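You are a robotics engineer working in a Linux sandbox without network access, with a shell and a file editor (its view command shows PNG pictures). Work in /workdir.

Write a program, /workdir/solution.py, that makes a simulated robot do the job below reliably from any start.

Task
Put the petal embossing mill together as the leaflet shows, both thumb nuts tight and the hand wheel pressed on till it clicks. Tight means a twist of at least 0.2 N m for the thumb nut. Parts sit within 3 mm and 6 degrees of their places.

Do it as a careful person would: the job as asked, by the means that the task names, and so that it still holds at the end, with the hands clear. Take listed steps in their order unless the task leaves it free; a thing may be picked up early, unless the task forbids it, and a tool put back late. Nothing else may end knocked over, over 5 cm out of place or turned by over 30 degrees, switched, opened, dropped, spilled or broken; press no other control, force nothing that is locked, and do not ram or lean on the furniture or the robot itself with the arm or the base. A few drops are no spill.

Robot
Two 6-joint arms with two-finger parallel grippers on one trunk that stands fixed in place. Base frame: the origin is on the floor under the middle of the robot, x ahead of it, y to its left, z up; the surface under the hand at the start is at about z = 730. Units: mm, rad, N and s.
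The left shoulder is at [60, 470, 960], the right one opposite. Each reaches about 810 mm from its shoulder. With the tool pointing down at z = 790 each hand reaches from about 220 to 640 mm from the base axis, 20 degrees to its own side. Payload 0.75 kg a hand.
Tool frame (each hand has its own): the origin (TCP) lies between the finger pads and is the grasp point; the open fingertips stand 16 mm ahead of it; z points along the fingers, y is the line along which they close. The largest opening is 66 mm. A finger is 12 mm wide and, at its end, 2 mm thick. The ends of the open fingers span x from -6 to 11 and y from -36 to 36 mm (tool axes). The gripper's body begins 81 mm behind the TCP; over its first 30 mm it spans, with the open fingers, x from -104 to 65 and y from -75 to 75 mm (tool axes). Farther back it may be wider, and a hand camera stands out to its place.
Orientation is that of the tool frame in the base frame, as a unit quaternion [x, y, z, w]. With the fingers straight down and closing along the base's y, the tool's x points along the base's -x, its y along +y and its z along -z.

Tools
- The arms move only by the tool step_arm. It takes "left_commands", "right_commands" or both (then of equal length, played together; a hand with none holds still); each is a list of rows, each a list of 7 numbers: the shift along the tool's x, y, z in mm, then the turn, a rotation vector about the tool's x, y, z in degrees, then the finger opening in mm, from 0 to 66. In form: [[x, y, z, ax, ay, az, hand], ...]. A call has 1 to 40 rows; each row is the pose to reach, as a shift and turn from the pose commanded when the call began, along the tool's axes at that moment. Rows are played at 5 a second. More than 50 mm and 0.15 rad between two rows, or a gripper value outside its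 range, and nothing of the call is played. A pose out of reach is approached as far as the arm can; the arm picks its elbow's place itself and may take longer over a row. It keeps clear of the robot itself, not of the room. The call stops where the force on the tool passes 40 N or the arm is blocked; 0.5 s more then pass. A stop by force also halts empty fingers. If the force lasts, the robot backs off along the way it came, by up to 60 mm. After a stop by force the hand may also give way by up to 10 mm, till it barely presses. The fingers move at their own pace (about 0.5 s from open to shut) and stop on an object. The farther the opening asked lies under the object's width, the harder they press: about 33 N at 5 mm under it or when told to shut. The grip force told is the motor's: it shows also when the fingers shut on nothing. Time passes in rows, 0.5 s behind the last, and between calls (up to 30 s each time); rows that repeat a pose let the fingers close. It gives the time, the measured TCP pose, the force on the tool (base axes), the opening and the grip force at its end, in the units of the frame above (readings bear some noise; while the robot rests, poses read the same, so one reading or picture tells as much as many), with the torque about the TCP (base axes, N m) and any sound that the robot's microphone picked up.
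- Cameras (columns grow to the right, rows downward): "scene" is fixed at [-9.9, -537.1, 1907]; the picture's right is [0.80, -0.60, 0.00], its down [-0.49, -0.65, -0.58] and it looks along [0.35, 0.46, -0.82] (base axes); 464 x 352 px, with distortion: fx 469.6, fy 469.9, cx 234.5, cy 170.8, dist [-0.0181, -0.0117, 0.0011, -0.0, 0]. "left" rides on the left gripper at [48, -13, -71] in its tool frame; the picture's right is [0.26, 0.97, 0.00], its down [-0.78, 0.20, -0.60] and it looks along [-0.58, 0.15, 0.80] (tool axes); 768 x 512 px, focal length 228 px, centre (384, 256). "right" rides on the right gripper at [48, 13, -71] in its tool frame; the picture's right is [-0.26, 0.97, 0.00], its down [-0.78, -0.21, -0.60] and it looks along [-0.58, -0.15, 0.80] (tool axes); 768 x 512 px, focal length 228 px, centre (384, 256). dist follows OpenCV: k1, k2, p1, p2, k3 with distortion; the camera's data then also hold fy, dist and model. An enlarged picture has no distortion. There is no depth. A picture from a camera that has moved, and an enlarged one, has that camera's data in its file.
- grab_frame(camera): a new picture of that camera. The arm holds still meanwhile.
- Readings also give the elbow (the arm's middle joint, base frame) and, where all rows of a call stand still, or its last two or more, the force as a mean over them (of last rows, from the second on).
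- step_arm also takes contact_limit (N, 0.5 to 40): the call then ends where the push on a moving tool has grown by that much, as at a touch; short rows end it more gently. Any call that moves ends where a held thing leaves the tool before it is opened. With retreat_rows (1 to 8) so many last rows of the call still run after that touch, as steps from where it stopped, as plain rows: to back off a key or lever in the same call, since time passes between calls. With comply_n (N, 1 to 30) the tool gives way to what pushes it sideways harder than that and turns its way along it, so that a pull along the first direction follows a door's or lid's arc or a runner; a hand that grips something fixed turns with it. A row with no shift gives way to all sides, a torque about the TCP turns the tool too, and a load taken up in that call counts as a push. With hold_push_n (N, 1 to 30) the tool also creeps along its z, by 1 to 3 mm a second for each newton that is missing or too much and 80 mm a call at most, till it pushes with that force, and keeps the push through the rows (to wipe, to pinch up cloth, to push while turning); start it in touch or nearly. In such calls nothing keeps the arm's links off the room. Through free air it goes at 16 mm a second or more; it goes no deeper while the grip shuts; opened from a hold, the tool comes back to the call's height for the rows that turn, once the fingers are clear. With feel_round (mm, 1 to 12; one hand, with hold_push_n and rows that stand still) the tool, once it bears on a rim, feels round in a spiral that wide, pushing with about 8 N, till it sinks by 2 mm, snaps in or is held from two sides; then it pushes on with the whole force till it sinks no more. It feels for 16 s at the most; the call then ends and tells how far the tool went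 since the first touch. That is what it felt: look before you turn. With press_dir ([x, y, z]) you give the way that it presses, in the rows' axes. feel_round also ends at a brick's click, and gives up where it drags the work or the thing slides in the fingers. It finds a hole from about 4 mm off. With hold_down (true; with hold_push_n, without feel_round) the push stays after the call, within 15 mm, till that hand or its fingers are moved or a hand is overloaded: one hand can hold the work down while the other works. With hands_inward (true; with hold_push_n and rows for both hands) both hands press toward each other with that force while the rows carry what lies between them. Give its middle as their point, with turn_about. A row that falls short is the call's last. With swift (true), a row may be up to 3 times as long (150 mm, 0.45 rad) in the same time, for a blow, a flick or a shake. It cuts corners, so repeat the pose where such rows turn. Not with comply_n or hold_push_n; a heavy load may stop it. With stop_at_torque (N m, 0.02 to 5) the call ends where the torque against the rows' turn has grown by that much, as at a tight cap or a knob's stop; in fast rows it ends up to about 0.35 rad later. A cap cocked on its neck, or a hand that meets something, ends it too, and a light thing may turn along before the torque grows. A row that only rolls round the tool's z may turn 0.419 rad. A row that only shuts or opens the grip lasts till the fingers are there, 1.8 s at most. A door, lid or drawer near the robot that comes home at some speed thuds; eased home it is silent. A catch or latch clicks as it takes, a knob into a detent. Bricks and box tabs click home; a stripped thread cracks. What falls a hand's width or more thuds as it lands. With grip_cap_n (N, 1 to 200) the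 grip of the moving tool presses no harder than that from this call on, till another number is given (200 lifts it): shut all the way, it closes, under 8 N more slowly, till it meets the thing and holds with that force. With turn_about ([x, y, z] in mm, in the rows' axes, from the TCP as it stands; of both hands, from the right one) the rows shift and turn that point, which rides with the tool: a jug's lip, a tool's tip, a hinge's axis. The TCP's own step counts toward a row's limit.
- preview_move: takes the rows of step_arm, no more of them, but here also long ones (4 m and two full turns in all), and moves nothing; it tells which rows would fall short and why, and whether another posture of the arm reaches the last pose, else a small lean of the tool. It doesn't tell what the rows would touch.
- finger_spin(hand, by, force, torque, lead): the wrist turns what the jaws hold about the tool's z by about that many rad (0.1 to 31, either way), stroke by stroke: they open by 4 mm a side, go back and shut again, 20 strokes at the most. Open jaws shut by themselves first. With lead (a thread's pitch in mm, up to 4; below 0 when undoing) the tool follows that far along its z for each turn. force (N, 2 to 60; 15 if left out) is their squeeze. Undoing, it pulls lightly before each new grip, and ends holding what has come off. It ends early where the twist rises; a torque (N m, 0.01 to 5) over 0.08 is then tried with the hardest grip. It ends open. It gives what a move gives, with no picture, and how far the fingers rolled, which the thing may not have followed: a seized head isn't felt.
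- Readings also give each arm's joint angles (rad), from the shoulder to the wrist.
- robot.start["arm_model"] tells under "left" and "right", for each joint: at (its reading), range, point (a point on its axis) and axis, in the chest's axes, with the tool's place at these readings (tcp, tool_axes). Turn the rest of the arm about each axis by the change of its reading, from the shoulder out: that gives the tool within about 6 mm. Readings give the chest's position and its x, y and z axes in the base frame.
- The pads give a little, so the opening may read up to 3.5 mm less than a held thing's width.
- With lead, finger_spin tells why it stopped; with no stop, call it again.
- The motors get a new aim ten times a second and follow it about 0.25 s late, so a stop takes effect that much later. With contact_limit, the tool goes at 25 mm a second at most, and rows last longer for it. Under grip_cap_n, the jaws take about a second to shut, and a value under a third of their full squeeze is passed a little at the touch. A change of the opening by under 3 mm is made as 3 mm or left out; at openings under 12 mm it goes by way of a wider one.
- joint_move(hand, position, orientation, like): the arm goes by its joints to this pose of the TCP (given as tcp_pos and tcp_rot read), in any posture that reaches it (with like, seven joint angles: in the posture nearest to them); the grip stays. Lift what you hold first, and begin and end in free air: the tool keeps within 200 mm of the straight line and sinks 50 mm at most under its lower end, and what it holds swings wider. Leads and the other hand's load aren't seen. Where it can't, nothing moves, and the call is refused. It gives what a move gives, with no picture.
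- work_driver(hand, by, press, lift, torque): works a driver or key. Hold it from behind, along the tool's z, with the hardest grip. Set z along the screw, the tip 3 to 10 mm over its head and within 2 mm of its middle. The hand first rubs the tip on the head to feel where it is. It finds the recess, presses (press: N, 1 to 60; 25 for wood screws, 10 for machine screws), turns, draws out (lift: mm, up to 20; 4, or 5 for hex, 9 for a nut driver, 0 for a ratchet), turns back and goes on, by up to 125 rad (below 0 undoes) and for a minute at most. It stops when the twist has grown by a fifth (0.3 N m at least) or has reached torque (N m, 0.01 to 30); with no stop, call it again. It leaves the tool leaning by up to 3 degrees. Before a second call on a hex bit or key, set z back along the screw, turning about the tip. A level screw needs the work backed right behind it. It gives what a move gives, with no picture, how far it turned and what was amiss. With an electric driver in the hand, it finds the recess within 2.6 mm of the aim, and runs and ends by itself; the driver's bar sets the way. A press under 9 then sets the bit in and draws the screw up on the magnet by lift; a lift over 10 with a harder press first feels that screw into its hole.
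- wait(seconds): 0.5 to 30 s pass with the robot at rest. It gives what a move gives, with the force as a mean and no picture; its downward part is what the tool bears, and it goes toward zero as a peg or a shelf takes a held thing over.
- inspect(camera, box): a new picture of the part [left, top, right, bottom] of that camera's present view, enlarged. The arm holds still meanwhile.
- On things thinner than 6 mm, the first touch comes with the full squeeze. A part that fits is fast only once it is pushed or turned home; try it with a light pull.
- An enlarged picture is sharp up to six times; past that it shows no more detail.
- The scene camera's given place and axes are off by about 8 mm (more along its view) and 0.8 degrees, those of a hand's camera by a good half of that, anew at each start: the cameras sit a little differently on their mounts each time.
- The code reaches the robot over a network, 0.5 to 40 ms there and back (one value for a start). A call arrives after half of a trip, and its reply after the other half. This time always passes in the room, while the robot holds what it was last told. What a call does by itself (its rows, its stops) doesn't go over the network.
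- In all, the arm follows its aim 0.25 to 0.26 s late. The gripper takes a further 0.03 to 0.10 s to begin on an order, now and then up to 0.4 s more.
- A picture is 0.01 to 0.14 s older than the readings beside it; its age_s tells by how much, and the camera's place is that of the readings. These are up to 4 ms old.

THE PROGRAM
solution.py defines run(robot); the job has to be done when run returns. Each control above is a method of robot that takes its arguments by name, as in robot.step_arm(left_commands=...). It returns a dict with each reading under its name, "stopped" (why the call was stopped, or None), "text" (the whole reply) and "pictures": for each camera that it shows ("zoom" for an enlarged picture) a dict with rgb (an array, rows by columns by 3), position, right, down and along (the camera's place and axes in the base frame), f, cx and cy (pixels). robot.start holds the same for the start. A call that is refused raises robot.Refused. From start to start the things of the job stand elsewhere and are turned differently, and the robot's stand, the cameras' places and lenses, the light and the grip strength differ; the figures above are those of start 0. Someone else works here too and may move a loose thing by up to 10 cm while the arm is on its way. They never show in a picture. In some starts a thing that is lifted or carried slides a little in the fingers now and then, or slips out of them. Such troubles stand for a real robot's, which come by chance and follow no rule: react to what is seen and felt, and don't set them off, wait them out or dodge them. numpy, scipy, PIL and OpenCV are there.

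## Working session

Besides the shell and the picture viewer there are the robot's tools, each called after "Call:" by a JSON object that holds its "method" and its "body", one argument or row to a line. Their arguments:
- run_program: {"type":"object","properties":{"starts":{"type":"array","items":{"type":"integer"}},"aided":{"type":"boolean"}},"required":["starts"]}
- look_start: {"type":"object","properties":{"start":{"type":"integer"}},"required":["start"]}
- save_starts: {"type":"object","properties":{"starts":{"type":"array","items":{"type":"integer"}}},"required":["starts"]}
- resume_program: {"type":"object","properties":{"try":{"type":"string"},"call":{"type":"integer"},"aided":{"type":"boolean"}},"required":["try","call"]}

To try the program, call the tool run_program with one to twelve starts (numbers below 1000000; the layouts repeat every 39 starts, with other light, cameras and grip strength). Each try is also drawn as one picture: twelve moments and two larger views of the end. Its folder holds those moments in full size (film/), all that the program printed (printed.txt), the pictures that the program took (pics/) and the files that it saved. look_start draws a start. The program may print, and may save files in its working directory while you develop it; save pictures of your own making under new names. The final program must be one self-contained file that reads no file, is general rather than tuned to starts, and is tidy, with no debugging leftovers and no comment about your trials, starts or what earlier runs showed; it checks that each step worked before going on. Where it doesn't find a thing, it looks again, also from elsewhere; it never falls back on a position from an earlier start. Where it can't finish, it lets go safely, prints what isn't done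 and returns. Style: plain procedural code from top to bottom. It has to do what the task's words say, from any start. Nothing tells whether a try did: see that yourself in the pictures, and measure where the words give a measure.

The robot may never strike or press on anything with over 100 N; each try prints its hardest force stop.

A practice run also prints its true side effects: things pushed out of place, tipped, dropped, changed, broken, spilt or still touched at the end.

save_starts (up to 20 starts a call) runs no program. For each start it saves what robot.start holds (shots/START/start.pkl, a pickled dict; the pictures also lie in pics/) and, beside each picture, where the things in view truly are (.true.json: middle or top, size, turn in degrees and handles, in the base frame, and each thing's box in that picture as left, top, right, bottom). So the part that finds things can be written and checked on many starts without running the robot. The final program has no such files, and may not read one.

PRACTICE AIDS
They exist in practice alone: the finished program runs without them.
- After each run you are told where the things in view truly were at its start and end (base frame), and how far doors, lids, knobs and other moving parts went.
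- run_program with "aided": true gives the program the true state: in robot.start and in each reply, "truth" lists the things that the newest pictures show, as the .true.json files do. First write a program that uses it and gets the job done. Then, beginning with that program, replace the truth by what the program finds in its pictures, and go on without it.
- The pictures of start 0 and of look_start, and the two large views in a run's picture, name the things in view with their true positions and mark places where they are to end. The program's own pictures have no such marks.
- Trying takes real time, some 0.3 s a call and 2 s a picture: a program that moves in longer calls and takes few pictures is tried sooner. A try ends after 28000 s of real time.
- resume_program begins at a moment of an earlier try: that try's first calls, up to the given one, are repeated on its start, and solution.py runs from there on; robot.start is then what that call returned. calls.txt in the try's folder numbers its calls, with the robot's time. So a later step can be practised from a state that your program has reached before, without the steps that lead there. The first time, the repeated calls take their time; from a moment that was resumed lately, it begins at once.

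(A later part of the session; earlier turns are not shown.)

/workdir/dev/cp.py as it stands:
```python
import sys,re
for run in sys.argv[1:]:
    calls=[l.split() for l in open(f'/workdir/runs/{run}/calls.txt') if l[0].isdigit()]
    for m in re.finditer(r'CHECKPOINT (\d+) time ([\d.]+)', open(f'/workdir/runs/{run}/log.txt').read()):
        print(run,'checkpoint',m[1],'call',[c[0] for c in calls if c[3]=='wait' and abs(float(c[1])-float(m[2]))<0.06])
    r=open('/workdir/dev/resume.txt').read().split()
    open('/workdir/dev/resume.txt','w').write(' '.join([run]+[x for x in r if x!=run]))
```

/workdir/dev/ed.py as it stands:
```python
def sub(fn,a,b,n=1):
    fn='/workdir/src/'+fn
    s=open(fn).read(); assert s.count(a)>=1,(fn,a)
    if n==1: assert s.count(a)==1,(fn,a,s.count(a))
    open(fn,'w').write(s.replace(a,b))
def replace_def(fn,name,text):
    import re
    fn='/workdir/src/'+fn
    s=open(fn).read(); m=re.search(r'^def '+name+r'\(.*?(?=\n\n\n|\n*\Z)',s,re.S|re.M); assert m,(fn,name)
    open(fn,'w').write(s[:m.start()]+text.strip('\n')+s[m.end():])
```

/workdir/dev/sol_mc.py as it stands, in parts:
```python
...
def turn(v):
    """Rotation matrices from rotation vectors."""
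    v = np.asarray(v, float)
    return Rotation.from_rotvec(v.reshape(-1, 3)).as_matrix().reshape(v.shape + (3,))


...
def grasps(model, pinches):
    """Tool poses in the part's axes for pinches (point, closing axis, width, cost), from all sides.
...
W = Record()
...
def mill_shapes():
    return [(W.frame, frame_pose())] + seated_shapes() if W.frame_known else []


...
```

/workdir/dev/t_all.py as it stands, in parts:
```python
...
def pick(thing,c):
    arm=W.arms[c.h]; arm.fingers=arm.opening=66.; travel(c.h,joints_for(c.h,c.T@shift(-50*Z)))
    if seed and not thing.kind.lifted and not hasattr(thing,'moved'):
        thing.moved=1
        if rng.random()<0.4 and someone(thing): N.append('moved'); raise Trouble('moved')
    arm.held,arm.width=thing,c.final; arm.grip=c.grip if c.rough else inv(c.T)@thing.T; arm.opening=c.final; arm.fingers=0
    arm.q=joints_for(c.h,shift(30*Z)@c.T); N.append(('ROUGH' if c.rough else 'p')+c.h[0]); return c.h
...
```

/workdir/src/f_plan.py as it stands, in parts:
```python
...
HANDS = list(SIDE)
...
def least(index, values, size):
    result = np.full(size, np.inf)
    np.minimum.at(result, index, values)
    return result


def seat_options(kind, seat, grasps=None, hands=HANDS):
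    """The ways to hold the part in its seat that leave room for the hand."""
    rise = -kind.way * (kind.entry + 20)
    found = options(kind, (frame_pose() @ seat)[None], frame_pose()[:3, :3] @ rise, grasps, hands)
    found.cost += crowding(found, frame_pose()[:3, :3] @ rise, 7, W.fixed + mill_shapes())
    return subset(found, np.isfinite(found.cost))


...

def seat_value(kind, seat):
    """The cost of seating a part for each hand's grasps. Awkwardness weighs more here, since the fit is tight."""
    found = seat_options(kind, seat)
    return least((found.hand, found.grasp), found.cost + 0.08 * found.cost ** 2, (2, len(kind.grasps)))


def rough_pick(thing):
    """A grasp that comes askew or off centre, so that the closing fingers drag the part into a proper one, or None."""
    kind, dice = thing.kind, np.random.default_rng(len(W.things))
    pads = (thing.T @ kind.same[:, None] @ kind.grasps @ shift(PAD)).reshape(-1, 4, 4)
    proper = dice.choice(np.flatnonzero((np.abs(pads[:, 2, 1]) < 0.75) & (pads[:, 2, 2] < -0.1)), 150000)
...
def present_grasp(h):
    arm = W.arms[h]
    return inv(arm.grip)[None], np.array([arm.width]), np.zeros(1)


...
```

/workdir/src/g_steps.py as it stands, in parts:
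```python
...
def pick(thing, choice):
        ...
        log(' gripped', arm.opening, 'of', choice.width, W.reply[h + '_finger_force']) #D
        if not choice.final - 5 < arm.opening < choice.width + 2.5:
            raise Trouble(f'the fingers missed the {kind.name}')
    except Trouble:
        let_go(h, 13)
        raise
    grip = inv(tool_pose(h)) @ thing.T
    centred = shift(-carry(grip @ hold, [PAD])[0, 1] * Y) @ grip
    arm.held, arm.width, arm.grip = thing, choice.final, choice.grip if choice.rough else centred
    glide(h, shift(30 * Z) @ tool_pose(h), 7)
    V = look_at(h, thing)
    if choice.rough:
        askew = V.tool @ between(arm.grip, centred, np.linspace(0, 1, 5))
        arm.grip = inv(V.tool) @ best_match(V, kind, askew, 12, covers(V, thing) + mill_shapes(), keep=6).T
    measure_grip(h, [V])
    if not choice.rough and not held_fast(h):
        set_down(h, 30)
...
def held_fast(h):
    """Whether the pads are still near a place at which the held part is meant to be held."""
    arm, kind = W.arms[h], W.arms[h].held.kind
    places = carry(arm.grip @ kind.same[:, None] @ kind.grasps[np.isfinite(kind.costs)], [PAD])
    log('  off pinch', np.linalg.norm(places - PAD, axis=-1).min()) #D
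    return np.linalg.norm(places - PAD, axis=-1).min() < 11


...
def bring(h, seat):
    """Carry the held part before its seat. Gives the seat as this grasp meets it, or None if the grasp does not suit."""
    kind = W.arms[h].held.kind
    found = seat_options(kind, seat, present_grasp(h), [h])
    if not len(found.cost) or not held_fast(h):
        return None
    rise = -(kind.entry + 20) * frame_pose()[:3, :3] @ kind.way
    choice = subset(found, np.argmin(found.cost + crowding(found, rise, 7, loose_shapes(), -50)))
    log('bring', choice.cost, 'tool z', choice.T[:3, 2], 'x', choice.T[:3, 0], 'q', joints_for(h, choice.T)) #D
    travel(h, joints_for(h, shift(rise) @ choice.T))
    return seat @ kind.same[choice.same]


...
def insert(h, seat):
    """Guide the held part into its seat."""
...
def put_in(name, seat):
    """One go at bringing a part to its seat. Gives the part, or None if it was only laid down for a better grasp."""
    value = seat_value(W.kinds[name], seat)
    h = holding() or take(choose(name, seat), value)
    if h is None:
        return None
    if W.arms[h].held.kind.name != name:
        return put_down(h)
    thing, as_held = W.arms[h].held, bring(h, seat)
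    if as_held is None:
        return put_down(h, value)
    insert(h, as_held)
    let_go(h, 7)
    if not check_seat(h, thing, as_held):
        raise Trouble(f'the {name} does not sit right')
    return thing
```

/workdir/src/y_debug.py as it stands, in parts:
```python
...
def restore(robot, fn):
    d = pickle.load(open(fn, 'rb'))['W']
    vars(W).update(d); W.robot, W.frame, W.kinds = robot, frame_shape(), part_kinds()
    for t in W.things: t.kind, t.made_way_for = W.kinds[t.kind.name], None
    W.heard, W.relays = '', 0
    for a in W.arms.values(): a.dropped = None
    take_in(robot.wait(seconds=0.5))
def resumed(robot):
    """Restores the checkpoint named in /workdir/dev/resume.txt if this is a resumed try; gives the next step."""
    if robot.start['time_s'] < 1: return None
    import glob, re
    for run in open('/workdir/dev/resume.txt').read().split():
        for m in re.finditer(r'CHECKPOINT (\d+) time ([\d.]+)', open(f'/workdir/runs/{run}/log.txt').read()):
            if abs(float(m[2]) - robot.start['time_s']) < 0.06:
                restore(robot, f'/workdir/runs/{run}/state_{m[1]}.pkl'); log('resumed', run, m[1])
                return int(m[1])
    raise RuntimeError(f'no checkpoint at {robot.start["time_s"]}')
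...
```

```bash
cd /workdir; grep -v -E "show |settle|advance|arrive" runs/041_start223/log.txt | sed -n 20,175p | cut -c1-210; ls runs/041_start223/film | head -20
```

```text
[ 108.8   263] found pressure block [640.3  347.3  747.78] up [ 0. -0.  1.] yaw -155.34
[ 139.7   321] found bearing block [ 343.56 -202.69  756.74] up [-0. -0.  1.] yaw -20.76
[ 158.8   341] gone thumb nut 0.08
[ 177.6   364] found feed table [531.53 -85.82 760.76] up [-0.   -0.03  1.  ] yaw 177.84
[ 210.8   407] found thumb nut [ 502.75 -176.69  748.1 ] up [0. 0. 1.] yaw 45.00
[ 212.4   408] CHECKPOINT 0 time 212.40
[ 212.4   411] hemmed in feed table [531.66 -85.06 738.78]
[ 212.4   412] direct feed table ('right', np.float64(6.825654924202406)) seat [0.11 5.68]
[ 212.4   412] pick plan right 3.56 rough False width 58.00 tool z [ 0.39  0.02 -0.92] x [-0.92  0.05 -0.39] q [ 0.77  0.91  1.1  -0.34  0.87  1.01]
[ 227.0   428]  seen again [ 0.61 -0.13 -0.55] [-2.18 -0.25  0.01]
[ 228.7   431]  seen again [-0.29 -0.06  0.44] [-0.1   0.21 -0.08]
[ 234.5   438]  gripped 57.20 of 58.00 33.00
[ 236.2   443]  grip 0.65 True [-1.82 -0.37  0.33] [-0.37 -0.1   0.12] opening 57.20
[ 236.2   443]   off pinch 0.76
[ 236.2   444] relay plan 6.32 [349.47  -1.32 739.11] up [-0.  0.  1.]
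[ 240.1   455]  grip 0.68 True [ 0.09  0.   -0.23] [ 0.21  0.02 -0.07] opening 57.20
[ 250.0   474] hemmed in pressure block [600.24  16.15 739.36]
[ 250.0   476] direct pressure block None seat [0.74 1.17]
[ 250.0   480] rough 34.09
[ 262.3   500] direct bridge plate ('left', np.float64(16.98264189979542)) seat [12.44  7.74]
[ 262.3   500] pick plan left 16.98 rough False width 56 tool z [-0.   -0.61 -0.79] x [ 0.   -0.79  0.61] q [-0.08  0.9   1.29  0.72  1.16  1.14]
[ 272.6   513]  seen again [0.8  1.31 0.43] [ 0.29 -0.21  0.01]
[ 274.3   517]  seen again [ 0.17 -0.12 -0.21] [-0.02 -0.19 -0.  ]
[ 278.6   523]  gripped 55.30 of 56 33.00
[ 280.3   528]  grip 0.97 True [-0.1  -0.5   0.66] [ 0.52  0.2  -0.74] opening 55.30
[ 280.3   528]   off pinch 0.84
[ 280.3   528] shove 8.15 [  0. 163.   0.] tool z [ 0.26 -0.75 -0.61] plate [ 0. -0. -1.] q [ 0.57  1.1   0.68  0.79  0.78 -1.09]
[ 288.1   545]  grip 0.80 True [-0.15  0.    0.14] [ 0.03  0.11 -0.04] opening 55.30
[ 297.9   568]  shoved [-0.04  0.56  3.4 ]
[ 299.9   574] relay plan 9.58 [464.94 238.45 739.11] up [-0.  0.  1.]
[ 307.5   590] found pressure block [576.86 159.32 747.55] up [-0. -0.  1.] yaw 133.58
[ 307.5   594]  grip 0.86 True [0.15 0.   0.07] [-0.2  -0.11 -0.18] opening 55.30
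[ 317.9   627] hemmed in pressure block [576.89 159.31 739.55]
[ 317.9   628] direct pressure block None seat [0.74 1.17]
[ 317.9   645] rough 3.81
[ 317.9   645] pick plan left 3.81 rough True width 44.00 tool z [-0.06 -0.6  -0.79] x [-0.08 -0.79  0.61] q [0.32 1.08 0.95 0.72 1.1  1.47]
[ 361.7   693]  seen again [-0.15  0.3   0.57] [0.08 0.25 0.02]
[ 363.4   697]  seen again [-0.01 -0.06 -0.18] [0.05 0.04 0.01]
[ 369.4   705]  gripped 17.60 of 44.00 33.20
[ 373.1   712] TROUBLE the fingers missed the pressure block
[ 373.1   732] hemmed in pressure block [576.69 159.57 739.94]
[ 373.1   732] direct pressure block None seat [0.74 1.17]
[ 373.1   747] rough 3.70
[ 373.1   747] pick plan left 3.70 rough True width 44.00 tool z [-0.06 -0.61 -0.79] x [-0.08 -0.79  0.61] q [0.32 1.08 0.95 0.72 1.11 1.47]
[ 404.5   781] found pressure block [579.59 145.51 747.96] up [ 0. -0.  1.] yaw -91.45
[ 404.5   781] TROUBLE the pressure block is not where it was
[ 404.5   802] hemmed in pressure block [579.57 145.48 739.97]
[ 404.5   803] direct pressure block None seat [0.74 1.17]
[ 404.5   822] rough 7.29
[ 436.3   853] direct thumb nut ('left', np.float64(0.5078070505178558)) seat [0. 0.]
[ 436.3   853] pick plan left 0.51 rough False width 26.40 tool z [ 0.2  -0.17 -0.96] x [-0.74  0.62 -0.26] q [ 0.42  0.93  1.13  0.09  0.86 -0.31]
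[ 443.9   860]  seen again [-2.82  0.88  0.5 ] [ 0.29  0.01 -5.  ]
[ 445.6   863]  seen again [-0.17  0.24  0.49] [0.45 0.26 0.  ]
[ 451.4   870]  gripped 24.10 of 26.40 33.20
[ 453.1   874]  grip 0.97 True [-1.23 -0.02  0.72] [ 0.07 -0.72 -0.02] opening 24.10
[ 453.1   874]   off pinch 0.53
[ 453.1   880] relay plan 6.51 [465.17 358.45 739.11] up [-0.  0.  1.]
[ 461.0   893]  grip 0.97 True [-0.01 -0.    0.08] [ 0.1  -0.04 -0.03] opening 24.10
[ 470.8   930] hemmed in pressure block [579.42 145.25 739.85]
[ 470.8   931] direct pressure block None seat [0.74 1.17]
[ 470.8   951] rough 8.63
[ 506.3   980] direct bridge plate ('left', np.float64(2.2751741482746954)) seat [0. 0.]
[ 506.3   980] pick plan left 2.28 rough False width 56 tool z [ 0.01  0.   -1.  ] x [-0.87 -0.5  -0.01] q [ 0.52  0.7   1.57 -0.02  0.89  1.07]
[ 510.3   986]  seen again [-0.53 -0.87  0.28] [-0.13  0.53  0.01]
[ 512.0   989]  seen again [ 0.09 -0.04  0.07] [-0.04 -0.06 -0.01]
[ 523.9  1006]  gripped 55.40 of 56 33.00
[ 525.6  1011]  grip 0.89 True [-0.74 -0.   -0.03] [-0.44 -0.02 -0.11] opening 55.40
[ 525.6  1011]   off pinch 1.68
[ 525.6  1014] relay plan 9.89 [349.78 158.67 739.11] up [-0.  0.  1.]
[ 533.1  1029]  grip 0.86 True [-0.04 -0.03  0.14] [-0.37 -0.17 -0.01] opening 55.40
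[ 543.3  1067] hemmed in pressure block [579.44 145.24 739.68]
[ 543.3  1068] direct pressure block None seat [0.74 1.17]
[ 543.3  1085] rough 7.30
[ 576.0  1133] pick plan left 7.27 rough True width 40.00 tool z [-0.11 -0.37 -0.92] x [ 0.28  0.88 -0.39] q [ 0.43  1.16  0.68  0.4   1.3  -1.55]
[ 594.1  1151]  seen again [-0.39  0.08 -0.03] [ 0.04  0.28 -0.14]
[ 595.8  1155]  seen again [-0.1   0.16  0.24] [ 0.01 -0.09  0.06]
[ 603.5  1168] stopped stopped in row 1 (left hand): the force on the tool passed its limit at 40 N (the readings are from after the stop); the commanded pose is now the measured one [-20.8   9.    1.1] [-0.17 
[ 607.9  1173] TROUBLE the left arm was stopped: stopped in row 1 (left hand): the force on the tool passed its limit at 40 N (the readings are from after the stop); the commanded pose is now the measured one
[ 607.9  1189] hemmed in pressure block [579.64 145.36 739.74]
[ 607.9  1190] direct pressure block None seat [0.74 1.17]
[ 607.9  1205] rough 7.24
[ 639.8  1251] pick plan left 8.88 rough True width 48.00 tool z [-0.16 -0.48 -0.87] x [ 0.28  0.82 -0.5 ] q [ 0.39  1.18  0.69  0.54  1.31 -1.65]
[ 657.4  1268]  seen again [ 0.31 -0.25  0.98] [-0.42  1.04 -0.41]
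[ 659.1  1272]  seen again [-0.11 -0.4  -0.52] [0.01 0.03 0.11]
[ 671.6  1290] stopped stopped in row 1 (left hand): the force on the tool passed its limit at 40 N (the readings are from after the stop); the commanded pose is now the measured one [-12.1   4.3   0. ] [-0.17 
[ 675.9  1295] TROUBLE the left arm was stopped: stopped in row 1 (left hand): the force on the tool passed its limit at 40 N (the readings are from after the stop); the commanded pose is now the measured one
[ 675.9  1310] hemmed in pressure block [578.   146.58 739.65]
[ 675.9  1311] direct pressure block None seat [0.74 1.17]
[ 675.9  1326] rough 7.72
[ 710.2  1358] TROUBLE there is no way to take the pressure block
[ 710.2  1358] ===== 0 rubber roller
[ 710.2  1359] direct rubber roller ('left', np.float64(1.0325213116220193)) seat [0.27  inf]
[ 710.2  1359] pick plan left 1.03 rough False width 33.20 tool z [-0.09 -0.26 -0.96] x [ 0.02 -0.97  0.26] q [0.13 0.43 2.09 0.4  0.75 1.41]
[ 725.6  1380]  seen again [ 0.44  2.44 -1.03] [0.9  0.02 0.17]
[ 727.3  1383]  seen again [0.02 0.01 0.13] [ 0.18 -0.05 -0.04]
[ 731.6  1389]  gripped 32.90 of 33.20 33.10
[ 733.3  1394]  grip 0.78 True [ 0.15 -0.07 -0.37] [-0.01  0.53  0.03] opening 32.90
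[ 733.3  1394]   off pinch 1.43
[ 733.3  1394]   off pinch 1.43
[ 733.3  1394] bring 0.26 tool z [ 0.25 -0.25 -0.93] x [-0.07 -0.97  0.24] q [0.7  0.8  1.24 0.03 0.77 2.23]
[ 737.5  1403]   frame left 0.76 [-1.33  1.16 -0.09] [0.38 0.12 2.46] 1.82
[ 737.5  1403]  frame seen True
[ 737.5  1403]  grip 0.80 True [-0.23  0.01 -0.08] [ 0.01  0.22 -0.04] opening 32.90
[ 737.5  1403]   off pinch 1.42
[ 741.8  1413]   frame left 0.85 [0.1  0.39 0.57] [ 0.14 -0.06  0.11] 0.99
[ 741.8  1413]  frame seen True
[ 741.8  1413]  grip 0.81 True [ 0.05 -0.01 -0.11] [ 0.02  0.13 -0.07] opening 32.90
[ 741.8  1413]   off pinch 1.52
[ 747.5  1427]   frame left 0.83 [0.19 0.03 0.26] [ 0.01 -0.09  0.04] 0.38
[ 747.5  1427]  frame seen True
[ 747.5  1427]  grip 0.77 True [-0.07  0.08  0.16] [-0.01 -0.24  0.03] opening 32.90
[ 747.5  1427]   off pinch 1.39
[ 747.5  1427]  pushed rubber roller of 17 left 0.19
[ 752.1  1437]   frame left 0.78 [-0.18 -0.42 -0.07] [0.2  0.12 0.02] 0.85
[ 752.1  1437]  frame seen True
[ 752.1  1437]  seat rubber roller 0.79 [ 0.16 -0.74  0.21] [0.55 0.02 0.04] True True
[ 753.5  1438] CHECKPOINT 1 time 753.50
[ 753.5  1438] ===== 1 bearing block
[ 753.5  1439] direct bearing block None seat [0.45  inf]
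[ 753.5  1439] pick plan left 10.02 rough False width 28.20 tool z [ 0.  0. -1.] x [0.65 0.76 0.  ] q [ 0.52  0.28  2.45 -0.02  0.44 -1.73]
[ 766.9  1455]  seen again [ 0.9  -0.24  1.09] [-0.76 -0.07  0.36]
[ 768.6  1458]  seen again [-0.14  0.14 -0.04] [-0.09  0.11  0.03]
[ 774.4  1465]  gripped 27.20 of 28.20 32.70
[ 776.1  1469]  grip 0.79 True [ 0.61 -0.15 -0.08] [-0.04  0.65  0.43] opening 27.20
[ 776.1  1469]   off pinch 1.42
[ 776.1  1470] relay plan 15.20 [448.82 438.45 748.66] up [-0. -1.  0.]
[ 782.4  1483]  grip 0.74 True [-0.1   0.26  0.53] [-0.1   0.14 -0.08] opening 27.20
[ 792.0  1499] direct bearing block None seat [0.45  inf]
[ 792.0  1500] pick plan left 8.47 rough False width 28.20 tool z [-0.61 -0.   -0.79] x [-0.79  0.    0.61] q [0.06 0.99 1.13 0.02 1.71 0.08]
[ 796.0  1506]  seen again [ 0.04 -0.67  0.52] [ 0.1   0.33 -0.28]
[ 797.8  1509]  seen again [-0.74 -0.08 -0.97] [0.09 0.45 0.1 ]
[ 802.1  1514]  gripped 27.20 of 28.20 33.20
[ 803.8  1518]  grip 0.79 True [-0.02 -0.1  -0.88] [ 0.23 -0.79  0.36] opening 27.20
[ 803.8  1518]   off pinch 0.48
[ 803.8  1519] relay plan 10.27 [464.94 238.45 739.11] up [-0.  0.  1.]
[ 810.6  1532] found pressure block [575.58 144.47 747.62] up [0. 0. 1.] yaw 80.90
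[ 810.6  1534]  grip 0.79 True [-0.   -0.03 -0.01] [ 0.38 -0.42  0.37] opening 27.20
[ 821.5  1550] direct bearing block ('left', np.float64(0.4609045172399493)) seat [0.45  inf]
[ 821.5  1550] pick plan left 0.46 rough False width 19.10 tool z [ 0.11 -0.07 -0.99] x [-0.86  0.5  -0.13] q [0.52 0.62 1.71 0.   0.7  0.01]
[ 828.1  1559]  seen again [-1.17 -1.1   0.06] [ 0.82 -0.14  0.07]
[ 829.8  1562]  seen again [ 0.09 -0.01 -0.09] [-0.05 -0.06 -0.02]
[ 834.1  1569]  gripped 17.60 of 19.10 32.60
[ 835.8  1573]  grip 0.82 True [-0.71  0.06  0.3 ] [ 0.08  0.13 -0.06] opening 17.60
[ 835.8  1573]   off pinch 1.39
[ 835.8  1573]   off pinch 1.39
[ 835.8  1573] bring 0.50 tool z [ 0.13  0.01 -0.99] x [-0.99 -0.04 -0.13] q [ 0.66  0.79  1.12 -0.11  1.16  0.77]
[ 838.7  1580]   frame left 0.74 [-0.78 -0.33 -0.44] [0.27 0.18 0.07] 2.07
[ 838.7  1580]  frame seen True
[ 838.7  1580]  grip 0.84 True [-0.01 -0.03  0.07] [0.   0.11 0.1 ] opening 17.60
[ 838.7  1580]   off pinch 1.33
[ 842.1  1588]   frame left 0.71 [-0.98 -0.35 -1.56] [0.27 0.41 0.07] 11.64
[ 842.1  1588]  frame seen True
[ 842.1  1588]  grip 0.84 True [0.01 0.02 0.01] [-0.01 -0.02 -0.12] opening 17.60
[ 842.1  1588]   off pinch 1.32
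[ 850.8  1606]    coax 0 side [0. 0. 0.] left [ -1.33  -0.94 -26.33] [0.01 0.7  0.03] force [-10.7   9.2   3.8]
[ 851.6  1608]    coax 1 side [-0.91  1.    0.  ] left [ -1.1   -0.95 -26.1 ] [ 0.18  0.4  -0.07] force [11.8 -8.6 -6.6]
00_0s.png
01_52s.png
02_97s.png
03_178s.png
04_250s.png
05_436s.png
06_657s.png
07_923s.png
08_1224s.png
09_1507s.png
10_1768s.png
11_1976s.png
```

```bash
cd /workdir; cat dev/ed.py; grep -n "def begin" -A22 src/*.py | cut -c1-190 | head -50; cat build.sh; cat dev/resume.txt; python3 dev/cp.py 041_start198
```

```text
def sub(fn,a,b,n=1):
    fn='/workdir/src/'+fn
    s=open(fn).read(); assert s.count(a)>=1,(fn,a)
    if n==1: assert s.count(a)==1,(fn,a,s.count(a))
    open(fn,'w').write(s.replace(a,b))
def replace_def(fn,name,text):
    import re
    fn='/workdir/src/'+fn
    s=open(fn).read(); m=re.search(r'^def '+name+r'\(.*?(?=\n\n\n|\n*\Z)',s,re.S|re.M); assert m,(fn,name)
    open(fn,'w').write(s[:m.start()]+text.strip('\n')+s[m.end():])
src/e_world.py:415:def begin(robot):
src/e_world.py-416-    W.robot, W.frame, W.kinds, W.frame_known = robot, frame_shape(), part_kinds(), False
src/e_world.py-417-    W.things, W.holders, W.leaflet, W.unseen, W.lost_at, W.heard, W.relays = [], [], [], [], None, '', 0
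src/e_world.py-418-    W.fixed = [(STAND, np.eye(4)), (solid([box(100, 1300, -1200, 1200, 600, TABLE_Z + 150)]), np.eye(4)),
src/e_world.py-419-               (WALL, shift([400, 30, TABLE_Z]))]
src/e_world.py-420-    W.state = np.r_[np.zeros(24), 0, 0, TABLE_Z + BOARD_THICKNESS, 0]
src/e_world.py-421-    W.spread = np.diag(np.r_[np.tile(np.repeat([2.5 * DEG, 2.5 * DEG, 1.5, 0.4 * DEG], 3), 2), 1, 1, 1.5, 0.01] ** 2)
src/e_world.py-422-    W.arms = {h: Record(other=other, held=None, dropped=None, grip=None, width=0.0, fingers=WIDE_OPEN, way=np.zeros(6),
src/e_world.py-423-                        trim=np.zeros((2, 6))) for h, other in (('left', 'right'), ('right', 'left'))}
src/e_world.py-424-    take_in(robot.start)
src/e_world.py-425-    for h, arm in W.arms.items():
src/e_world.py-426-        picture = robot.start['pictures'][h]
src/e_world.py-427-        arm.focal, arm.tint = picture['f'], board_tint(picture['rgb'], np.array([0.12, 0.22, 4.8]))
src/e_world.py-428-        mount = find_mount(h, picture)
src/e_world.py-429-        arm.mount = CAMERA_MOUNT[h] if mount is None else mount
src/e_world.py-430-    for h in SIDE:
src/e_world.py-431-        anchor(h)
#!/bin/bash
# usage: build.sh z_file
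cd /workdir/src; cat [a-h]_*.py y_debug.py $1 > ../solution.py; python -m py_compile ../solution.py && wc -l ../solution.py
036_start170 036_start169 036_start172 036_start163 034_start37 034_start36 034_start35 029_start3 031_start28 031_start23 029_start10 029_start11 029_start4 029_start19 029_start18 029_start16 029_start0 026_start18 026_start1 026_start12 026_start9 026_start4 026_start0 022_start7 020_start7 018_start7 016_start7 015_start7 014_start7 013_start7 013_start12 013_start0041_start198 checkpoint 0 call ['63']
041_start198 checkpoint 1 call ['129']
041_start198 checkpoint 2 call ['178']
041_start198 checkpoint 3 call ['223']
041_start198 checkpoint 4 call ['258']
```

```bash
cd /workdir; cat src/d_motion.py
```

```text
# ---------------------------------------------------------------- what the robot knows

W = Record()
TABLE_Z, BOARD_THICKNESS, WIDE_OPEN = 730.0, 9.0, 66.0
STAND = solid([box(-300, 182, -640, 640, 780, 836)] + [lathe([(85, 836), (70, 1000)], 8, 60, 470 * s) for s in (1, -1)])


def camera_pose(h, q, offsets):
    return forward(h, q + offsets[:6]) @ pose(turn(offsets[9:]), offsets[6:9]) @ W.arms[h].mount


def offsets_of(h, state=None):
    """The calibration of an arm: six joint offsets, then the shift and turn of its hand."""
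    return (W.state if state is None else state)[:12] if h == 'left' else (W.state if state is None else state)[12:24]


def frame_pose(state=None):
    state = W.state if state is None else state
    return pose(turn(state[27] * Z), state[24:27])


def tool_pose(h, q=None):
    offsets = offsets_of(h)
    return forward(h, (W.arms[h].q if q is None else q) + offsets[:6]) @ pose(turn(offsets[9:]), offsets[6:9])


def joints_for(h, T):
    offsets = offsets_of(h)
    return backward(h, T @ inv(pose(turn(offsets[9:]), offsets[6:9]))) - offsets[:6]


def in_reach(q):
    return ((q > JOINT_LOW) & (q < JOINT_HIGH)).all(-1)


def seated_shapes():
    return [(t.kind.model, frame_pose() @ t.seat) for t in W.things if t.seat is not None]


def loose_things():
    return [t for t in W.things if t.seat is None and not any(t is arm.held for arm in W.arms.values())]


def loose_shapes(skip=None):
    return [(t.kind.model, t.T) for t in loose_things() if t is not skip]


def mill_shapes():
    return [(W.frame, frame_pose())] + seated_shapes() if W.frame_known else []


def obstacles(skip=None):
    return W.fixed + W.holders + mill_shapes() + loose_shapes(skip)


def clearance(points, spare, shapes, far=25.0):
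    """For each row of points, the least room to the shapes, up to far."""
    room = np.full(len(points), far)
    spare = np.broadcast_to(spare, points.shape[1])
    row_low, row_high = points.min(1), points.max(1)
    for model, T in shapes:
        corners = carry(T, box(*np.c_[model.low, model.high].ravel()))
        low, high = corners.min(0) - far, corners.max(0) + far
        rows = np.flatnonzero(((row_high > low) & (row_low < high)).all(1))
        r, c = np.nonzero(((points[rows] > low) & (points[rows] < high)).all(2))
        for k in range(0, len(r), 20000):
            i, j = rows[r[k:k + 20000]], c[k:k + 20000]
            np.minimum.at(room, i, distance(model, carry(inv(T), points[i, j])) - spare[j])
    return room


def hand_room(h, q, opening, shapes):
    """The room that hand and forearm have in the postures q. The thin studs are tested against the hand's body."""
    points, spare = hand_skin(opening)
    _, elbow, wrist, _ = links(h, q + offsets_of(h)[:6])
    T = tool_pose(h, q)
    forearm = wrist[:, None] + np.linspace(0, 0.5, 5)[:, None] * (elbow - wrist)[:, None] - 38 * Z
    room = clearance(np.concatenate([carry(T, points), forearm], 1), np.r_[spare, np.full(5, 15)], shapes)
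    if any(model is W.frame for model, _ in shapes):
        studs = carry(inv(T) @ frame_pose(), np.array([[s * STUD_X, s * CHEEK_Y, STUD_TOP - 3] for s in (1, -1)]))
        room = np.minimum(room, distance(gripper(opening, 4), studs.reshape(-1, 3)).reshape(-1, 2).min(1) - 6)
    return room


def free_room(h, q, opening, shapes):
    """The room that the hand has together with what it holds."""
    arm = W.arms[h]
    room = hand_room(h, q, opening, shapes)
    if arm.held:
        room = np.minimum(room, clearance(carry(tool_pose(h, q) @ arm.grip, arm.held.kind.model.skin), 0, shapes))
    return room


# ---------------------------------------------------------------- moving

DROOP = np.array([0, -0.17, -0.04, -1.0, -0.8, 0]) * DEG
FRICTION = np.array([0.11, 0.6, 0.31, 0.15, 0.07, 0.13]) * DEG
FRICTION_BY_LOAD = np.array([0, 0.066, 0, 0, 0, 0]) * DEG
RUN_UP = np.array([0.2, 0.7, 0.5, 0.3, 0.5, 0.3]) * DEG
SOFTNESS = np.array([0.38, 0.15, 0.12, 1.0, 0.57, 4.0]) * DEG


def take_in(reply):
    """Note the readings of a reply. The coarse joint angles are sharpened by the tool's position."""
    for h, arm in W.arms.items():
        q = np.delete(reply[h + '_joint angles'], 2)
        J = lever_arms(h, q)
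        arm.q = q + J.T @ np.linalg.solve(J @ J.T + 350 ** 2 * np.eye(3), reply[h + '_tcp_pos'] - forward(h, q)[:3, 3])
        arm.opening, arm.force = reply[h + '_opening'], np.array(reply[h + '_ft_force'])
        arm.torque = np.array(reply[h + '_wrist_torque']) #D
    W.heard += str(reply.get('heard') or '')
    W.reply = reply; hear(reply) #D
    return reply


def lead(h, q, way):
    """How far the aim must lie from q for the soft joints to stop there when they come from the given sides."""
    arm = W.arms[h]
    torques = weight_torques(h, q, arm.held.kind.mass if arm.held else 0.0)
    return DROOP * torques + way * (FRICTION + FRICTION_BY_LOAD * np.abs(torques)) + np.where(way > 0, *arm.trim)


def command(h, aim):
    """Send the joints to an aim. This is the more exact way to move, and it leaves the aim known."""
    T = forward(h, aim)
    try:
        reply = W.robot.joint_move(hand=h, position=T[:3, 3].tolist(), like=np.insert(aim, 2, 0).tolist(),
                                   orientation=Rotation.from_matrix(T[:3, :3]).as_quat().tolist())
    except W.robot.Refused as refusal:
        raise Trouble(f'the {h} arm cannot move so: {refusal}')
    W.arms[h].aim = aim
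    return take_in(reply)


def anchor(h):
    """Let the arm rest where it stands."""
    arm = W.arms[h]
    arm.goal = arm.q
    command(h, arm.q + (lead(h, arm.q, np.ones(6)) + lead(h, arm.q, -np.ones(6))) / 2)


def has_slipped(arm):
    """A thin pinch reads the same with and without its part, so there only a stop tells."""
    return arm.held is not None and (arm.opening < arm.width - 6 or (arm.width < 6 and arm.dropped is arm.held))


def check_stop(h, reply):
    """Any stop is a trouble, but for one at a torque that was asked for. So is a part that has left the fingers."""
    arm = W.arms[h]
    if reply['stopped']:
        log('stopped', reply['stopped'], arm.force, arm.torque, arm.q) #D
        anchor(h)
        if 'left the tool' in reply['stopped']:
            arm.dropped = arm.held
        if 'torque grew' not in reply['stopped']:
            raise Trouble(f'the {h} arm was stopped: {reply["stopped"]}')
    if has_slipped(arm):
        raise Trouble(f'the {arm.held.kind.name} has slipped')


def step(h, q, way, learn=0.0):
    """A short move to the posture q, each joint going the given way. The allowance learns this share of the miss."""
    arm = W.arms[h]
    arm.goal, arm.way = q, way
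    check_stop(h, command(h, q + lead(h, q, way)))
    note_drive(h, learn) #D
    J = lever_arms(h, q) * FRICTION ** 0.5
    miss = 0.25 * (q - arm.q) + 0.75 * FRICTION ** 0.5 * (np.linalg.pinv(J) @ lever_arms(h, q) @ (q - arm.q))
    lesson = learn * np.clip(miss, -0.6 * DEG, 0.6 * DEG) * np.array([way > 0, way < 0])
    arm.trim = np.clip(arm.trim + lesson, -0.9 * DEG, 0.9 * DEG)


def drive(h, path, **options):
    """Take the arm through the postures of path, one a row, making up for droop and friction."""
    arm = W.arms[h]
    aims, last, moved = [arm.aim], arm.q, np.zeros(6, bool)
    for q in path:
        going = np.abs(q - last) > 0.02 * DEG
        arm.way, last, moved = np.where(going, np.sign(q - last), arm.way), np.where(going, q, last), moved | going
        aim = np.where(moved, last + lead(h, last, arm.way), arm.aim)
        row = gap(forward(h, aims[-1]), forward(h, aim))
        n = int(max(np.linalg.norm(row[:3]) / 46, np.linalg.norm(row[3:]) / 0.14)) + 1
        aims += list(np.linspace(aims[-1], aim, n + 1)[1:])
    for k in range(1, len(aims), 40):
        steps = inv(forward(h, arm.aim)) @ forward(h, np.array(aims[k:k + 40]))
        rows = np.c_[steps[:, :3, 3], rotvec(steps) / DEG, np.full(len(steps), arm.fingers)]
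        try:
            reply = take_in(W.robot.step_arm(**{h + '_commands': rows.tolist()}, **options))
        except W.robot.Refused as refusal:
            raise Trouble(f'the {h} arm cannot move so: {refusal}')
        arm.aim, arm.goal = aims[k:k + 40][-1], last
        check_stop(h, reply)
        if reply['stopped']:
            break
    return reply


def path_length(h, q):
    T = forward(h, q)
    turns = np.linalg.norm(rotvec(inv(T[:-1]) @ T[1:]), axis=1)
    shifts = np.linalg.norm(np.diff(T[:, :3, 3], axis=0), axis=1)
    steps = np.max([shifts, 270 * turns, 200 * np.abs(np.diff(q, axis=0)).max(1)], 0)
    return np.r_[0, np.cumsum(steps)]


def follow(h, q, speed, **options):
    """Go along a finely spaced path at up to speed mm a row, starting and ending gently."""
    s, marks = path_length(h, q), [0.0]
    while marks[-1] < s[-1]:
        marks.append(marks[-1] + min(speed, 1.2 + 1.5 * marks[-1], 8 + 0.8 * (s[-1] - marks[-1])))
    marks = s[-1] * (1 - np.array(marks[-2::-1] or [0]) / (marks[-1] + 1e-9))
    return drive(h, np.array([np.interp(marks, s, joint) for joint in q.T]).T, **options)


def line(h, A, B, n=15):
    """Postures along a straight line between two tool poses."""
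    q = joints_for(h, between(A, B, np.linspace(0, 1, n)))
    if not ((q > LIMIT_LOW) & (q < LIMIT_HIGH))[1:].all() or np.abs(np.diff(q, axis=0)).max() > 0.5:
        raise Trouble(f'the {h} arm cannot reach there')
    return q


def glide(h, T, speed=12, **options):
    return follow(h, line(h, tool_pose(h), T), speed, **options)


def arrive(h, T, way, within):
    """Bring the tool to within so many mm of the line through T along way, with every joint ready to go on along it."""
    if np.linalg.norm(gap(tool_pose(h), T)[:3]) > 16:
        glide(h, shift(-6 * way) @ T)
    q, beyond = line(h, T, shift(8 * way) @ T, 2)
    sides = np.where(beyond >= q, 1, -1)
    for attempt in range(6):
        run_up = q - sides * RUN_UP
        back = np.where(np.abs(run_up - W.arms[h].q) > 0.1 * DEG, np.sign(run_up - W.arms[h].q), -sides)
        step(h, run_up, back, 0.6 * (attempt > 0))
        step(h, q, sides, 0.6 if attempt > 1 else 0.9)
        miss = gap(tool_pose(h), T)
        log('   arrive', miss[:3], miss[3:] / DEG) #D
        if np.linalg.norm(np.cross(miss[:3], way)) < within * (1 + attempt / 7) and abs(miss[:3] @ way) < 1 + within:
            break


def advance(h, offset):
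    """Go on from the last goal by a short offset, steering back to the line. Gives how far the tool then lags behind."""
    arm, along = W.arms[h], unit(offset)
    start = tool_pose(h, arm.goal)
    end, aside = shift(offset) @ start, np.cross(along, np.cross(gap(tool_pose(h), start)[:3], along))
    before, q = line(h, shift(-along) @ end, end, 2)
    way = np.where(np.abs(q - before) > 0.02 * DEG, np.sign(q - before), arm.way)
    steered = joints_for(h, shift(0.7 * np.clip(aside, -1.2, 1.2)) @ end)
    aim = arm.aim + steered - arm.goal + lead(h, q, way) - lead(h, arm.goal, arm.way)
    arm.goal, arm.way = q, way
    check_stop(h, command(h, aim))
    note_drive(h, 0) #D
    log('   advance', offset, 'miss', gap(tool_pose(h), end)[:3], gap(tool_pose(h), end)[3:] / DEG, 'force', arm.force) #D
    return gap(tool_pose(h), end)[:3] @ along


def bear(h, T, force, motion):
    """Let the tool, held up at T, bear on with a force, every joint ready to go on along motion."""
    arm = W.arms[h]
    arm.goal, beyond = line(h, T, shift(motion) @ T, 2)
    arm.way = np.where(beyond >= arm.goal, 1, -1)
    check_stop(h, command(h, arm.goal + lead(h, arm.goal, arm.way) + SOFTNESS * (force @ lever_arms(h, arm.goal)) / 1000))


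def set_fingers(h, opening, **options):
    W.arms[h].fingers = float(np.clip(opening, 0, WIDE_OPEN))
    return drive(h, [W.arms[h].q] * 2, **options)


def route(h, goal):
    """A path to the posture goal that keeps clear of everything known, lifted no higher than need be."""
    start, opening = W.arms[h].q, max(W.arms[h].opening, W.arms[h].fingers)

    def lifted(q, height):
        raised = np.clip(joints_for(h, shift(height * Z) @ tool_pose(h, q)), JOINT_LOW, JOINT_HIGH)
        return raised if np.abs(raised - q).max() < 1.2 else q - [0, height / 500, 0, 0, 0, 0]

    heights = (0, 35, 80, 140, 220)
    ways = [[start, lifted(start, a), lifted((start + goal) / 2, m), lifted(goal, b), goal]
            for a in heights for b in heights for m in {(a + b) / 2, max(a, b) + 70}]
    paths = [np.vstack([np.linspace(p, q, int(np.abs(q - p).max() / 0.03) + 1, endpoint=False)
                        for p, q in zip(w, w[1:])] + [goal]) for w in ways]
    shapes = obstacles() + W.leaflet + W.unseen
    ends, best = free_room(h, np.array([start, goal]), opening, shapes), (-np.inf, None)
    for path, s in sorted(((p, path_length(h, p)) for p in paths), key=lambda c: c[1][-1]):
        need = np.minimum(18, np.minimum(ends[0] + 0.15 * s, ends[1] + 0.15 * (s[-1] - s)) - 1.5)
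        margin = (free_room(h, path, opening, shapes) - need).min()
        if margin > best[0]:
            best = margin, path
        if margin > 0:
            break
    if best[0] < -5:
        raise Trouble(f'the {h} arm has no free way')
    return best[1]


def home(h):
    return joints_for(h, pose(pointing(0.0, 0.2), [340, 445 * SIDE[h], 1010]))


def travel(h, goal, alone=True):
    """Take the arm to a posture. The other arm gets out of the way first, unless it has work there."""
    other = W.arms[h].other
    if alone and np.abs(W.arms[other].q - home(other)).max() > 0.2:
        follow(other, route(other, home(other)), 40)
    if np.abs(goal - W.arms[h].q).max() > 0.003:
        follow(h, route(h, goal), 30 if W.arms[h].held else 40)
```

```bash
cd /workdir; cat > /tmp/e1.py <<'EOF'
import sys; sys.path.insert(0,'/workdir/dev')
from ed import *
sub('f_plan.py','def seat_options(kind, seat, grasps=None, hands=HANDS):','def seat_options(kind, seat, grasps=None, hands=HANDS, tightest=0.5):')
sub('f_plan.py','@ rise, 7, W.fixed + mill_shapes())','@ rise, 7, W.fixed + mill_shapes(), tightest)')
replace_def('f_plan.py','seat_value','''
def seat_value(kind, seat):
    """The cost of seating a part for each hand's grasps. Awkwardness weighs more here, since the fit is tight.

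    Once the part has been laid down often, the costs are shuffled a little, so that other grasps get their turn.
    """
    found = seat_options(kind, seat)
    shuffle = np.random.default_rng(W.relays).uniform(0, 2 * (W.relays > 4), (2, len(kind.grasps)))
    return least((found.hand, found.grasp), found.cost + 0.08 * found.cost ** 2, shuffle.shape) + shuffle
''')
sub('g_steps.py','''    """Carry the held part before its seat. Gives the seat as this grasp meets it, or None if the grasp does not suit."""
    kind = W.arms[h].held.kind
    found = seat_options(kind, seat, present_grasp(h), [h])
    if not len(found.cost) or not held_fast(h):
        return None
''','''    """Carry the held part before its seat. Gives the seat as this grasp meets it, or None if the grasp does not suit.

    A grasp gets three goes. The more often the part has been laid down, the less room is asked for the hand.
    """
    arm, kind = W.arms[h], W.arms[h].held.kind
    found = seat_options(kind, seat, present_grasp(h), [h], 0.5 - min(W.relays, 3))
    arm.goes += 1
    if not len(found.cost) or not held_fast(h) or arm.goes > 3:
        return None
''')
sub('g_steps.py','    arm.held, arm.width, arm.grip = thing, choice.final, choice.grip if choice.rough else centred','    arm.held, arm.goes, arm.width, arm.grip = thing, 0, choice.final, choice.grip if choice.rough else centred')
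sub('y_debug.py','a.dropped = None','a.dropped, a.goes = None, 0')
EOF
python3 /tmp/e1.py; sed -i 's/arm.held,arm.width=thing,c.final;/arm.held,arm.width,arm.goes=thing,c.final,0;/' dev/t_all.py; ./build.sh z_test2.py; echo "041_start198 041_start223 $(cat dev/resume.txt)" > dev/resume.txt
```

```text
2265 ../solution.py
```

Call:
{"method": "resume_program", "body": {
  "try": "041_start198",
  "call": 258
}}

```text
start 198: the program ran to its end; ended at 1332 s after 682 calls; force stops 1, the hardest at 40 N; side effects: none; picture: runs/042_start198/film.png
truly, at the start (base frame, mm): rubber roller middle [390.0, 310.0, 763.0], turned 125.0 degrees; brass vein roller middle [390.0, -260.0, 763.0], turned 173.0 degrees; bearing block middle [296.0, 37.0, 751.0], turned -57.0 degrees; pressure block middle [437.0, 404.0, 747.0], turned -14.0 degrees; bearing block middle [540.0, -368.0, 755.0], turned -18.0 degrees; pressure block middle [623.0, -80.0, 747.0], turned 99.0 degrees; bridge plate middle [570.0, 300.0, 753.0], turned -90.0 degrees; feed table middle [477.0, -255.0, 761.0], turned 9.0 degrees; thumb nut middle [485.0, -163.0, 746.0], turned 176.0 degrees; thumb nut middle [465.0, 144.0, 746.0], turned -178.0 degrees; hand wheel middle [550.0, -306.0, 773.0], turned 90.0 degrees; mill frame middle [496.0, 30.0, 806.0], turned -90.0 degrees; purple craft board middle [480.0, 30.0, 751.0], turned -90.0 degrees
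truly, at the end (base frame, mm): rubber roller middle [509.0, 19.0, 797.0], turned -1.0 degrees; brass vein roller middle [509.0, 28.0, 833.0], turned -1.0 degrees; bearing block middle [510.0, 90.0, 822.0], turned 89.0 degrees; pressure block middle [510.0, 90.0, 846.0], turned 89.0 degrees; bearing block middle [508.0, -34.0, 822.0], turned -91.0 degrees; pressure block middle [508.0, -34.0, 846.0], turned 89.0 degrees; bridge plate middle [510.0, 28.0, 859.0], turned -91.0 degrees; feed table middle [453.0, 29.0, 801.0], turned -91.0 degrees; thumb nut middle [489.0, -33.0, 870.0], turned 167.0 degrees; thumb nut middle [529.0, 90.0, 870.0], turned 135.0 degrees; hand wheel middle [507.0, -63.0, 797.0], turned -1.0 degrees; teal painting shirt middle [572.0, -729.0, 762.0], its own corners (two of the hem, then the upper outer ends) [[651.0, -725.0, 731.0], [579.0, -733.0, 731.0], [523.0, -631.0, 731.0], [627.0, -806.0, 731.0]], the middle of its top edge [488.0, -707.0, 735.0], 20% lying open
DONE
```

```bash
cd /workdir; grep -E "CHECKPOINT|relay plan|TROUBLE|bring|pushed|stopped|seat " runs/042_start198/log.txt | cut -c1-190 | head -70
```

```text
[ 356.8   467] direct pressure block ('left', np.float64(2.1209408579568754)) seat [1.39  inf]
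[ 373.6   493] relay plan 8.34 [461.13 225.84 738.52] up [-0.  0.  1.]
[ 388.3   522] direct pressure block ('left', np.float64(1.494489561425199)) seat [1.39  inf]
[ 399.2   542] relay plan 11.06 [461.13 225.84 738.52] up [-0.  0.  1.]
[ 410.4   563] direct pressure block ('left', np.float64(1.509257246981953)) seat [1.39  inf]
[ 419.5   579] relay plan 14.35 [461.13 225.84 738.52] up [-0.  0.  1.]
[ 430.8   599] direct pressure block ('left', np.float64(1.476567277084908)) seat [1.39  inf]
[ 440.0   613] bring 6.95 tool z [ 0.27 -0.   -0.96] x [ 0.96 -0.01  0.27] q [ 0.76  0.79  1.06 -0.18  1.11 -2.39]
[ 457.7   648]  pushed pressure block of 20 left 1.22
[ 460.4   654] stopped stopped in row 4 (left hand): the force on the tool passed its limit at 40 N (the readings are from after the stop); the commanded pose is now the measured one [-5.8  
[ 461.1   655] TROUBLE the left arm was stopped: stopped in row 4 (left hand): the force on the tool passed its limit at 40 N (the readings are from after the stop); the commanded pose is no
[ 463.3   657] direct pressure block ('left', np.float64(2.3656532487412085)) seat [1.38  inf]
[ 478.9   679] bring 2.73 tool z [ 0.24 -0.   -0.97] x [0.97 0.   0.24] q [ 0.75  0.8   1.03 -0.15  1.15 -2.4 ]
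[ 487.6   699]  pushed pressure block of 20 left 1.55
[ 491.2   707]   show 37 v33 seat 0.81
[ 491.2   707]  seat pressure block 0.81 [-0.23 -0.19 -0.35] [-0.17  1.38 -0.1 ] True True
[ 492.5   709] CHECKPOINT 5 time 492.50
[ 492.5   709] direct pressure block ('right', np.float64(2.6283152522895805)) seat [2.26 1.7 ]
[ 519.4   743] bring 1.79 tool z [ 0.51 -0.01 -0.86] x [ 0.86 -0.01  0.51] q [ 0.91  0.85  1.01 -0.48  1.   -2.  ]
[ 535.1   776]  pushed pressure block of 20 left -0.14
[ 538.6   785]   show 51 v44 seat 0.83
[ 538.6   785]  seat pressure block 0.83 [ 0.23 -0.29 -0.25] [ 0.11 -1.98 -0.15] True True
[ 539.9   786] CHECKPOINT 6 time 539.90
[ 539.9   788] direct bridge plate ('left', np.float64(1.035928932318787)) seat [0.56 1.07]
[ 565.0   823] bring 0.55 tool z [-0.01 -0.61 -0.79] x [-0.01 -0.79  0.61] q [0.59 0.84 1.05 0.69 0.97 1.77]
[ 587.5   881]  pushed bridge plate of 23 left 2.47
[ 590.9   889]   show 69 v59 seat 0.96
[ 590.9   889]  seat bridge plate 0.96 [ 0.38 -0.3   0.8 ] [ 0.13  0.28 -0.  ] True True
[ 592.2   891] CHECKPOINT 7 time 592.20
[ 592.2   892] direct thumb nut ('left', np.float64(1.1587909917658383)) seat [0.16 1.25]
[ 608.8   914] bring 0.17 tool z [ 0.33 -0.2  -0.92] x [-0.8   0.46 -0.38] q [ 0.69  0.71  1.13 -0.06  0.94  0.13]
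[ 622.2   950]  pushed thumb nut of 9 left 1.43
[ 625.8   957]   show 83 v70 seat 0.91
[ 625.8   957]  seat thumb nut 0.91 [-0.6   0.37  0.73] [-0.03  0.16 -0.  ] True True
[ 882.3  1507] stopped stopped in row 6 (left hand): the torque grew by the amount asked; the commanded pose is now the measured one [-10.  11.  -5.] [-0.33 -0.23 -0.25] [ 0.75  0.66  1.27 -
[ 883.0  1509]   stroke -28.65 miss [ 1.94  1.6  -1.88] [  0.54  -0.01 -76.35] F [-10.0, 11.0, -5.0] M [-0.33, -0.23, -0.25] twist -0.10 24.20 stopped in row 6 (left hand): the torque grew b
[ 901.9  1554] stopped stopped in row 9 (left hand): the torque grew by the amount asked; the commanded pose is now the measured one [-7.4  7.6 -4.9] [-0.29 -0.23  0.02] [ 0.71  0.64  1.31 -
[ 902.6  1557]   stroke -39.79 miss [-1.22  0.27 -1.5 ] [  0.83  -0.63 -65.2 ] F [-7.4, 7.6, -4.9] M [-0.29, -0.23, 0.02] twist 0.11 24.20 stopped in row 9 (left hand): the torque grew by th
[ 912.4  1579]   show 111 v98 seat 0.95
[ 912.4  1579]  seat thumb nut 0.95 [-0.42  0.35  0.15] [ 0.17 -0.12  0.  ] True True
[ 913.7  1581] CHECKPOINT 8 time 913.70
[ 913.7  1582] direct thumb nut ('right', np.float64(0.6851992441567634)) seat [0.32 0.15]
[ 930.5  1606] bring 0.16 tool z [ 0.26  0.28 -0.92] x [-0.66 -0.65 -0.38] q [ 0.78  0.72  1.09  0.04  0.93 -0.  ]
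[ 941.7  1636]  pushed thumb nut of 9 left -0.02
[ 945.1  1643]   show 125 v109 seat 0.97
[ 945.1  1643]  seat thumb nut 0.97 [-0.68 -0.45  0.64] [-0.    0.15  0.  ] True True
[1202.1  2163] stopped stopped in row 6 (right hand): the torque grew by the amount asked; the commanded pose is now the measured one [-11.5  -9.1  -4.5] [ 0.26 -0.42 -0.28] [ 0.73  0.65  1.
[1202.8  2164]   stroke -28.18 miss [-0.16  0.14 -1.14] [  0.16   0.37 -61.82] F [-11.5, -9.1, -4.5] M [0.26, -0.42, -0.28] twist -0.14 24.20 stopped in row 6 (right hand): the torque grew b
[1209.2  2178] stopped stopped in row 8 (right hand): the torque grew by the amount asked; the commanded pose is now the measured one [-11.7  -9.2  -5.3] [ 0.2  -0.28 -0.41] [ 0.75  0.64  1.
[1210.0  2180]   stroke -34.27 miss [ 0.48 -0.79 -1.92] [ -0.37   0.09 -55.73] F [-11.7, -9.2, -5.3] M [0.2, -0.28, -0.41] twist -0.34 24.20 stopped in row 8 (right hand): the torque grew by
[1219.5  2198]   show 155 v139 seat 0.96
[1219.5  2198]  seat thumb nut 0.96 [-2.28 -1.95  1.23] [ 0.28  0.01 -0.  ] True True
[1226.6  2207]   show 157 v141 seat 0.78
[1226.6  2207]  seat thumb nut 0.78 [-0.11  0.22  1.84] [-0.03 -1.06  0.  ] True True
[1228.0  2208] CHECKPOINT 9 time 1228.00
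[1228.0  2208] direct hand wheel ('right', np.float64(0.3958578285924039)) seat [ inf 0.16]
[1245.9  2233] bring 0.16 tool z [ 0.26  0.25 -0.93] x [ 0.03 -0.97 -0.25] q [ 0.72  0.79  1.25  0.05  0.73 -0.86]
[1258.7  2260]  pushed hand wheel of 20 left 0.79
[1268.5  2284]   show 171 v152 seat 0.95
[1268.5  2284]  seat hand wheel 0.95 [-0.67 -0.39  0.14] [ 0.14 -0.    0.2 ] True True
[1269.8  2285] CHECKPOINT 10 time 1269.80
[1269.8  2285] direct feed table ('right', np.float64(1.2854520837882033)) seat [0.24 0.73]
[1288.1  2310] bring 0.73 tool z [ 0.62 -0.02 -0.78] x [ 0.78 -0.02  0.62] q [ 1.09  0.97  0.96 -0.69  1.01 -1.69]
[1315.8  2375]  pushed feed table of 24 left -0.78
[1319.4  2382]   show 189 v167 seat 0.76
[1319.4  2382]  seat feed table 0.76 [ 0.51 -0.24 -1.25] [-0.01 -0.24  0.47] True True
[1320.8  2384] CHECKPOINT 11 time 1320.80
```

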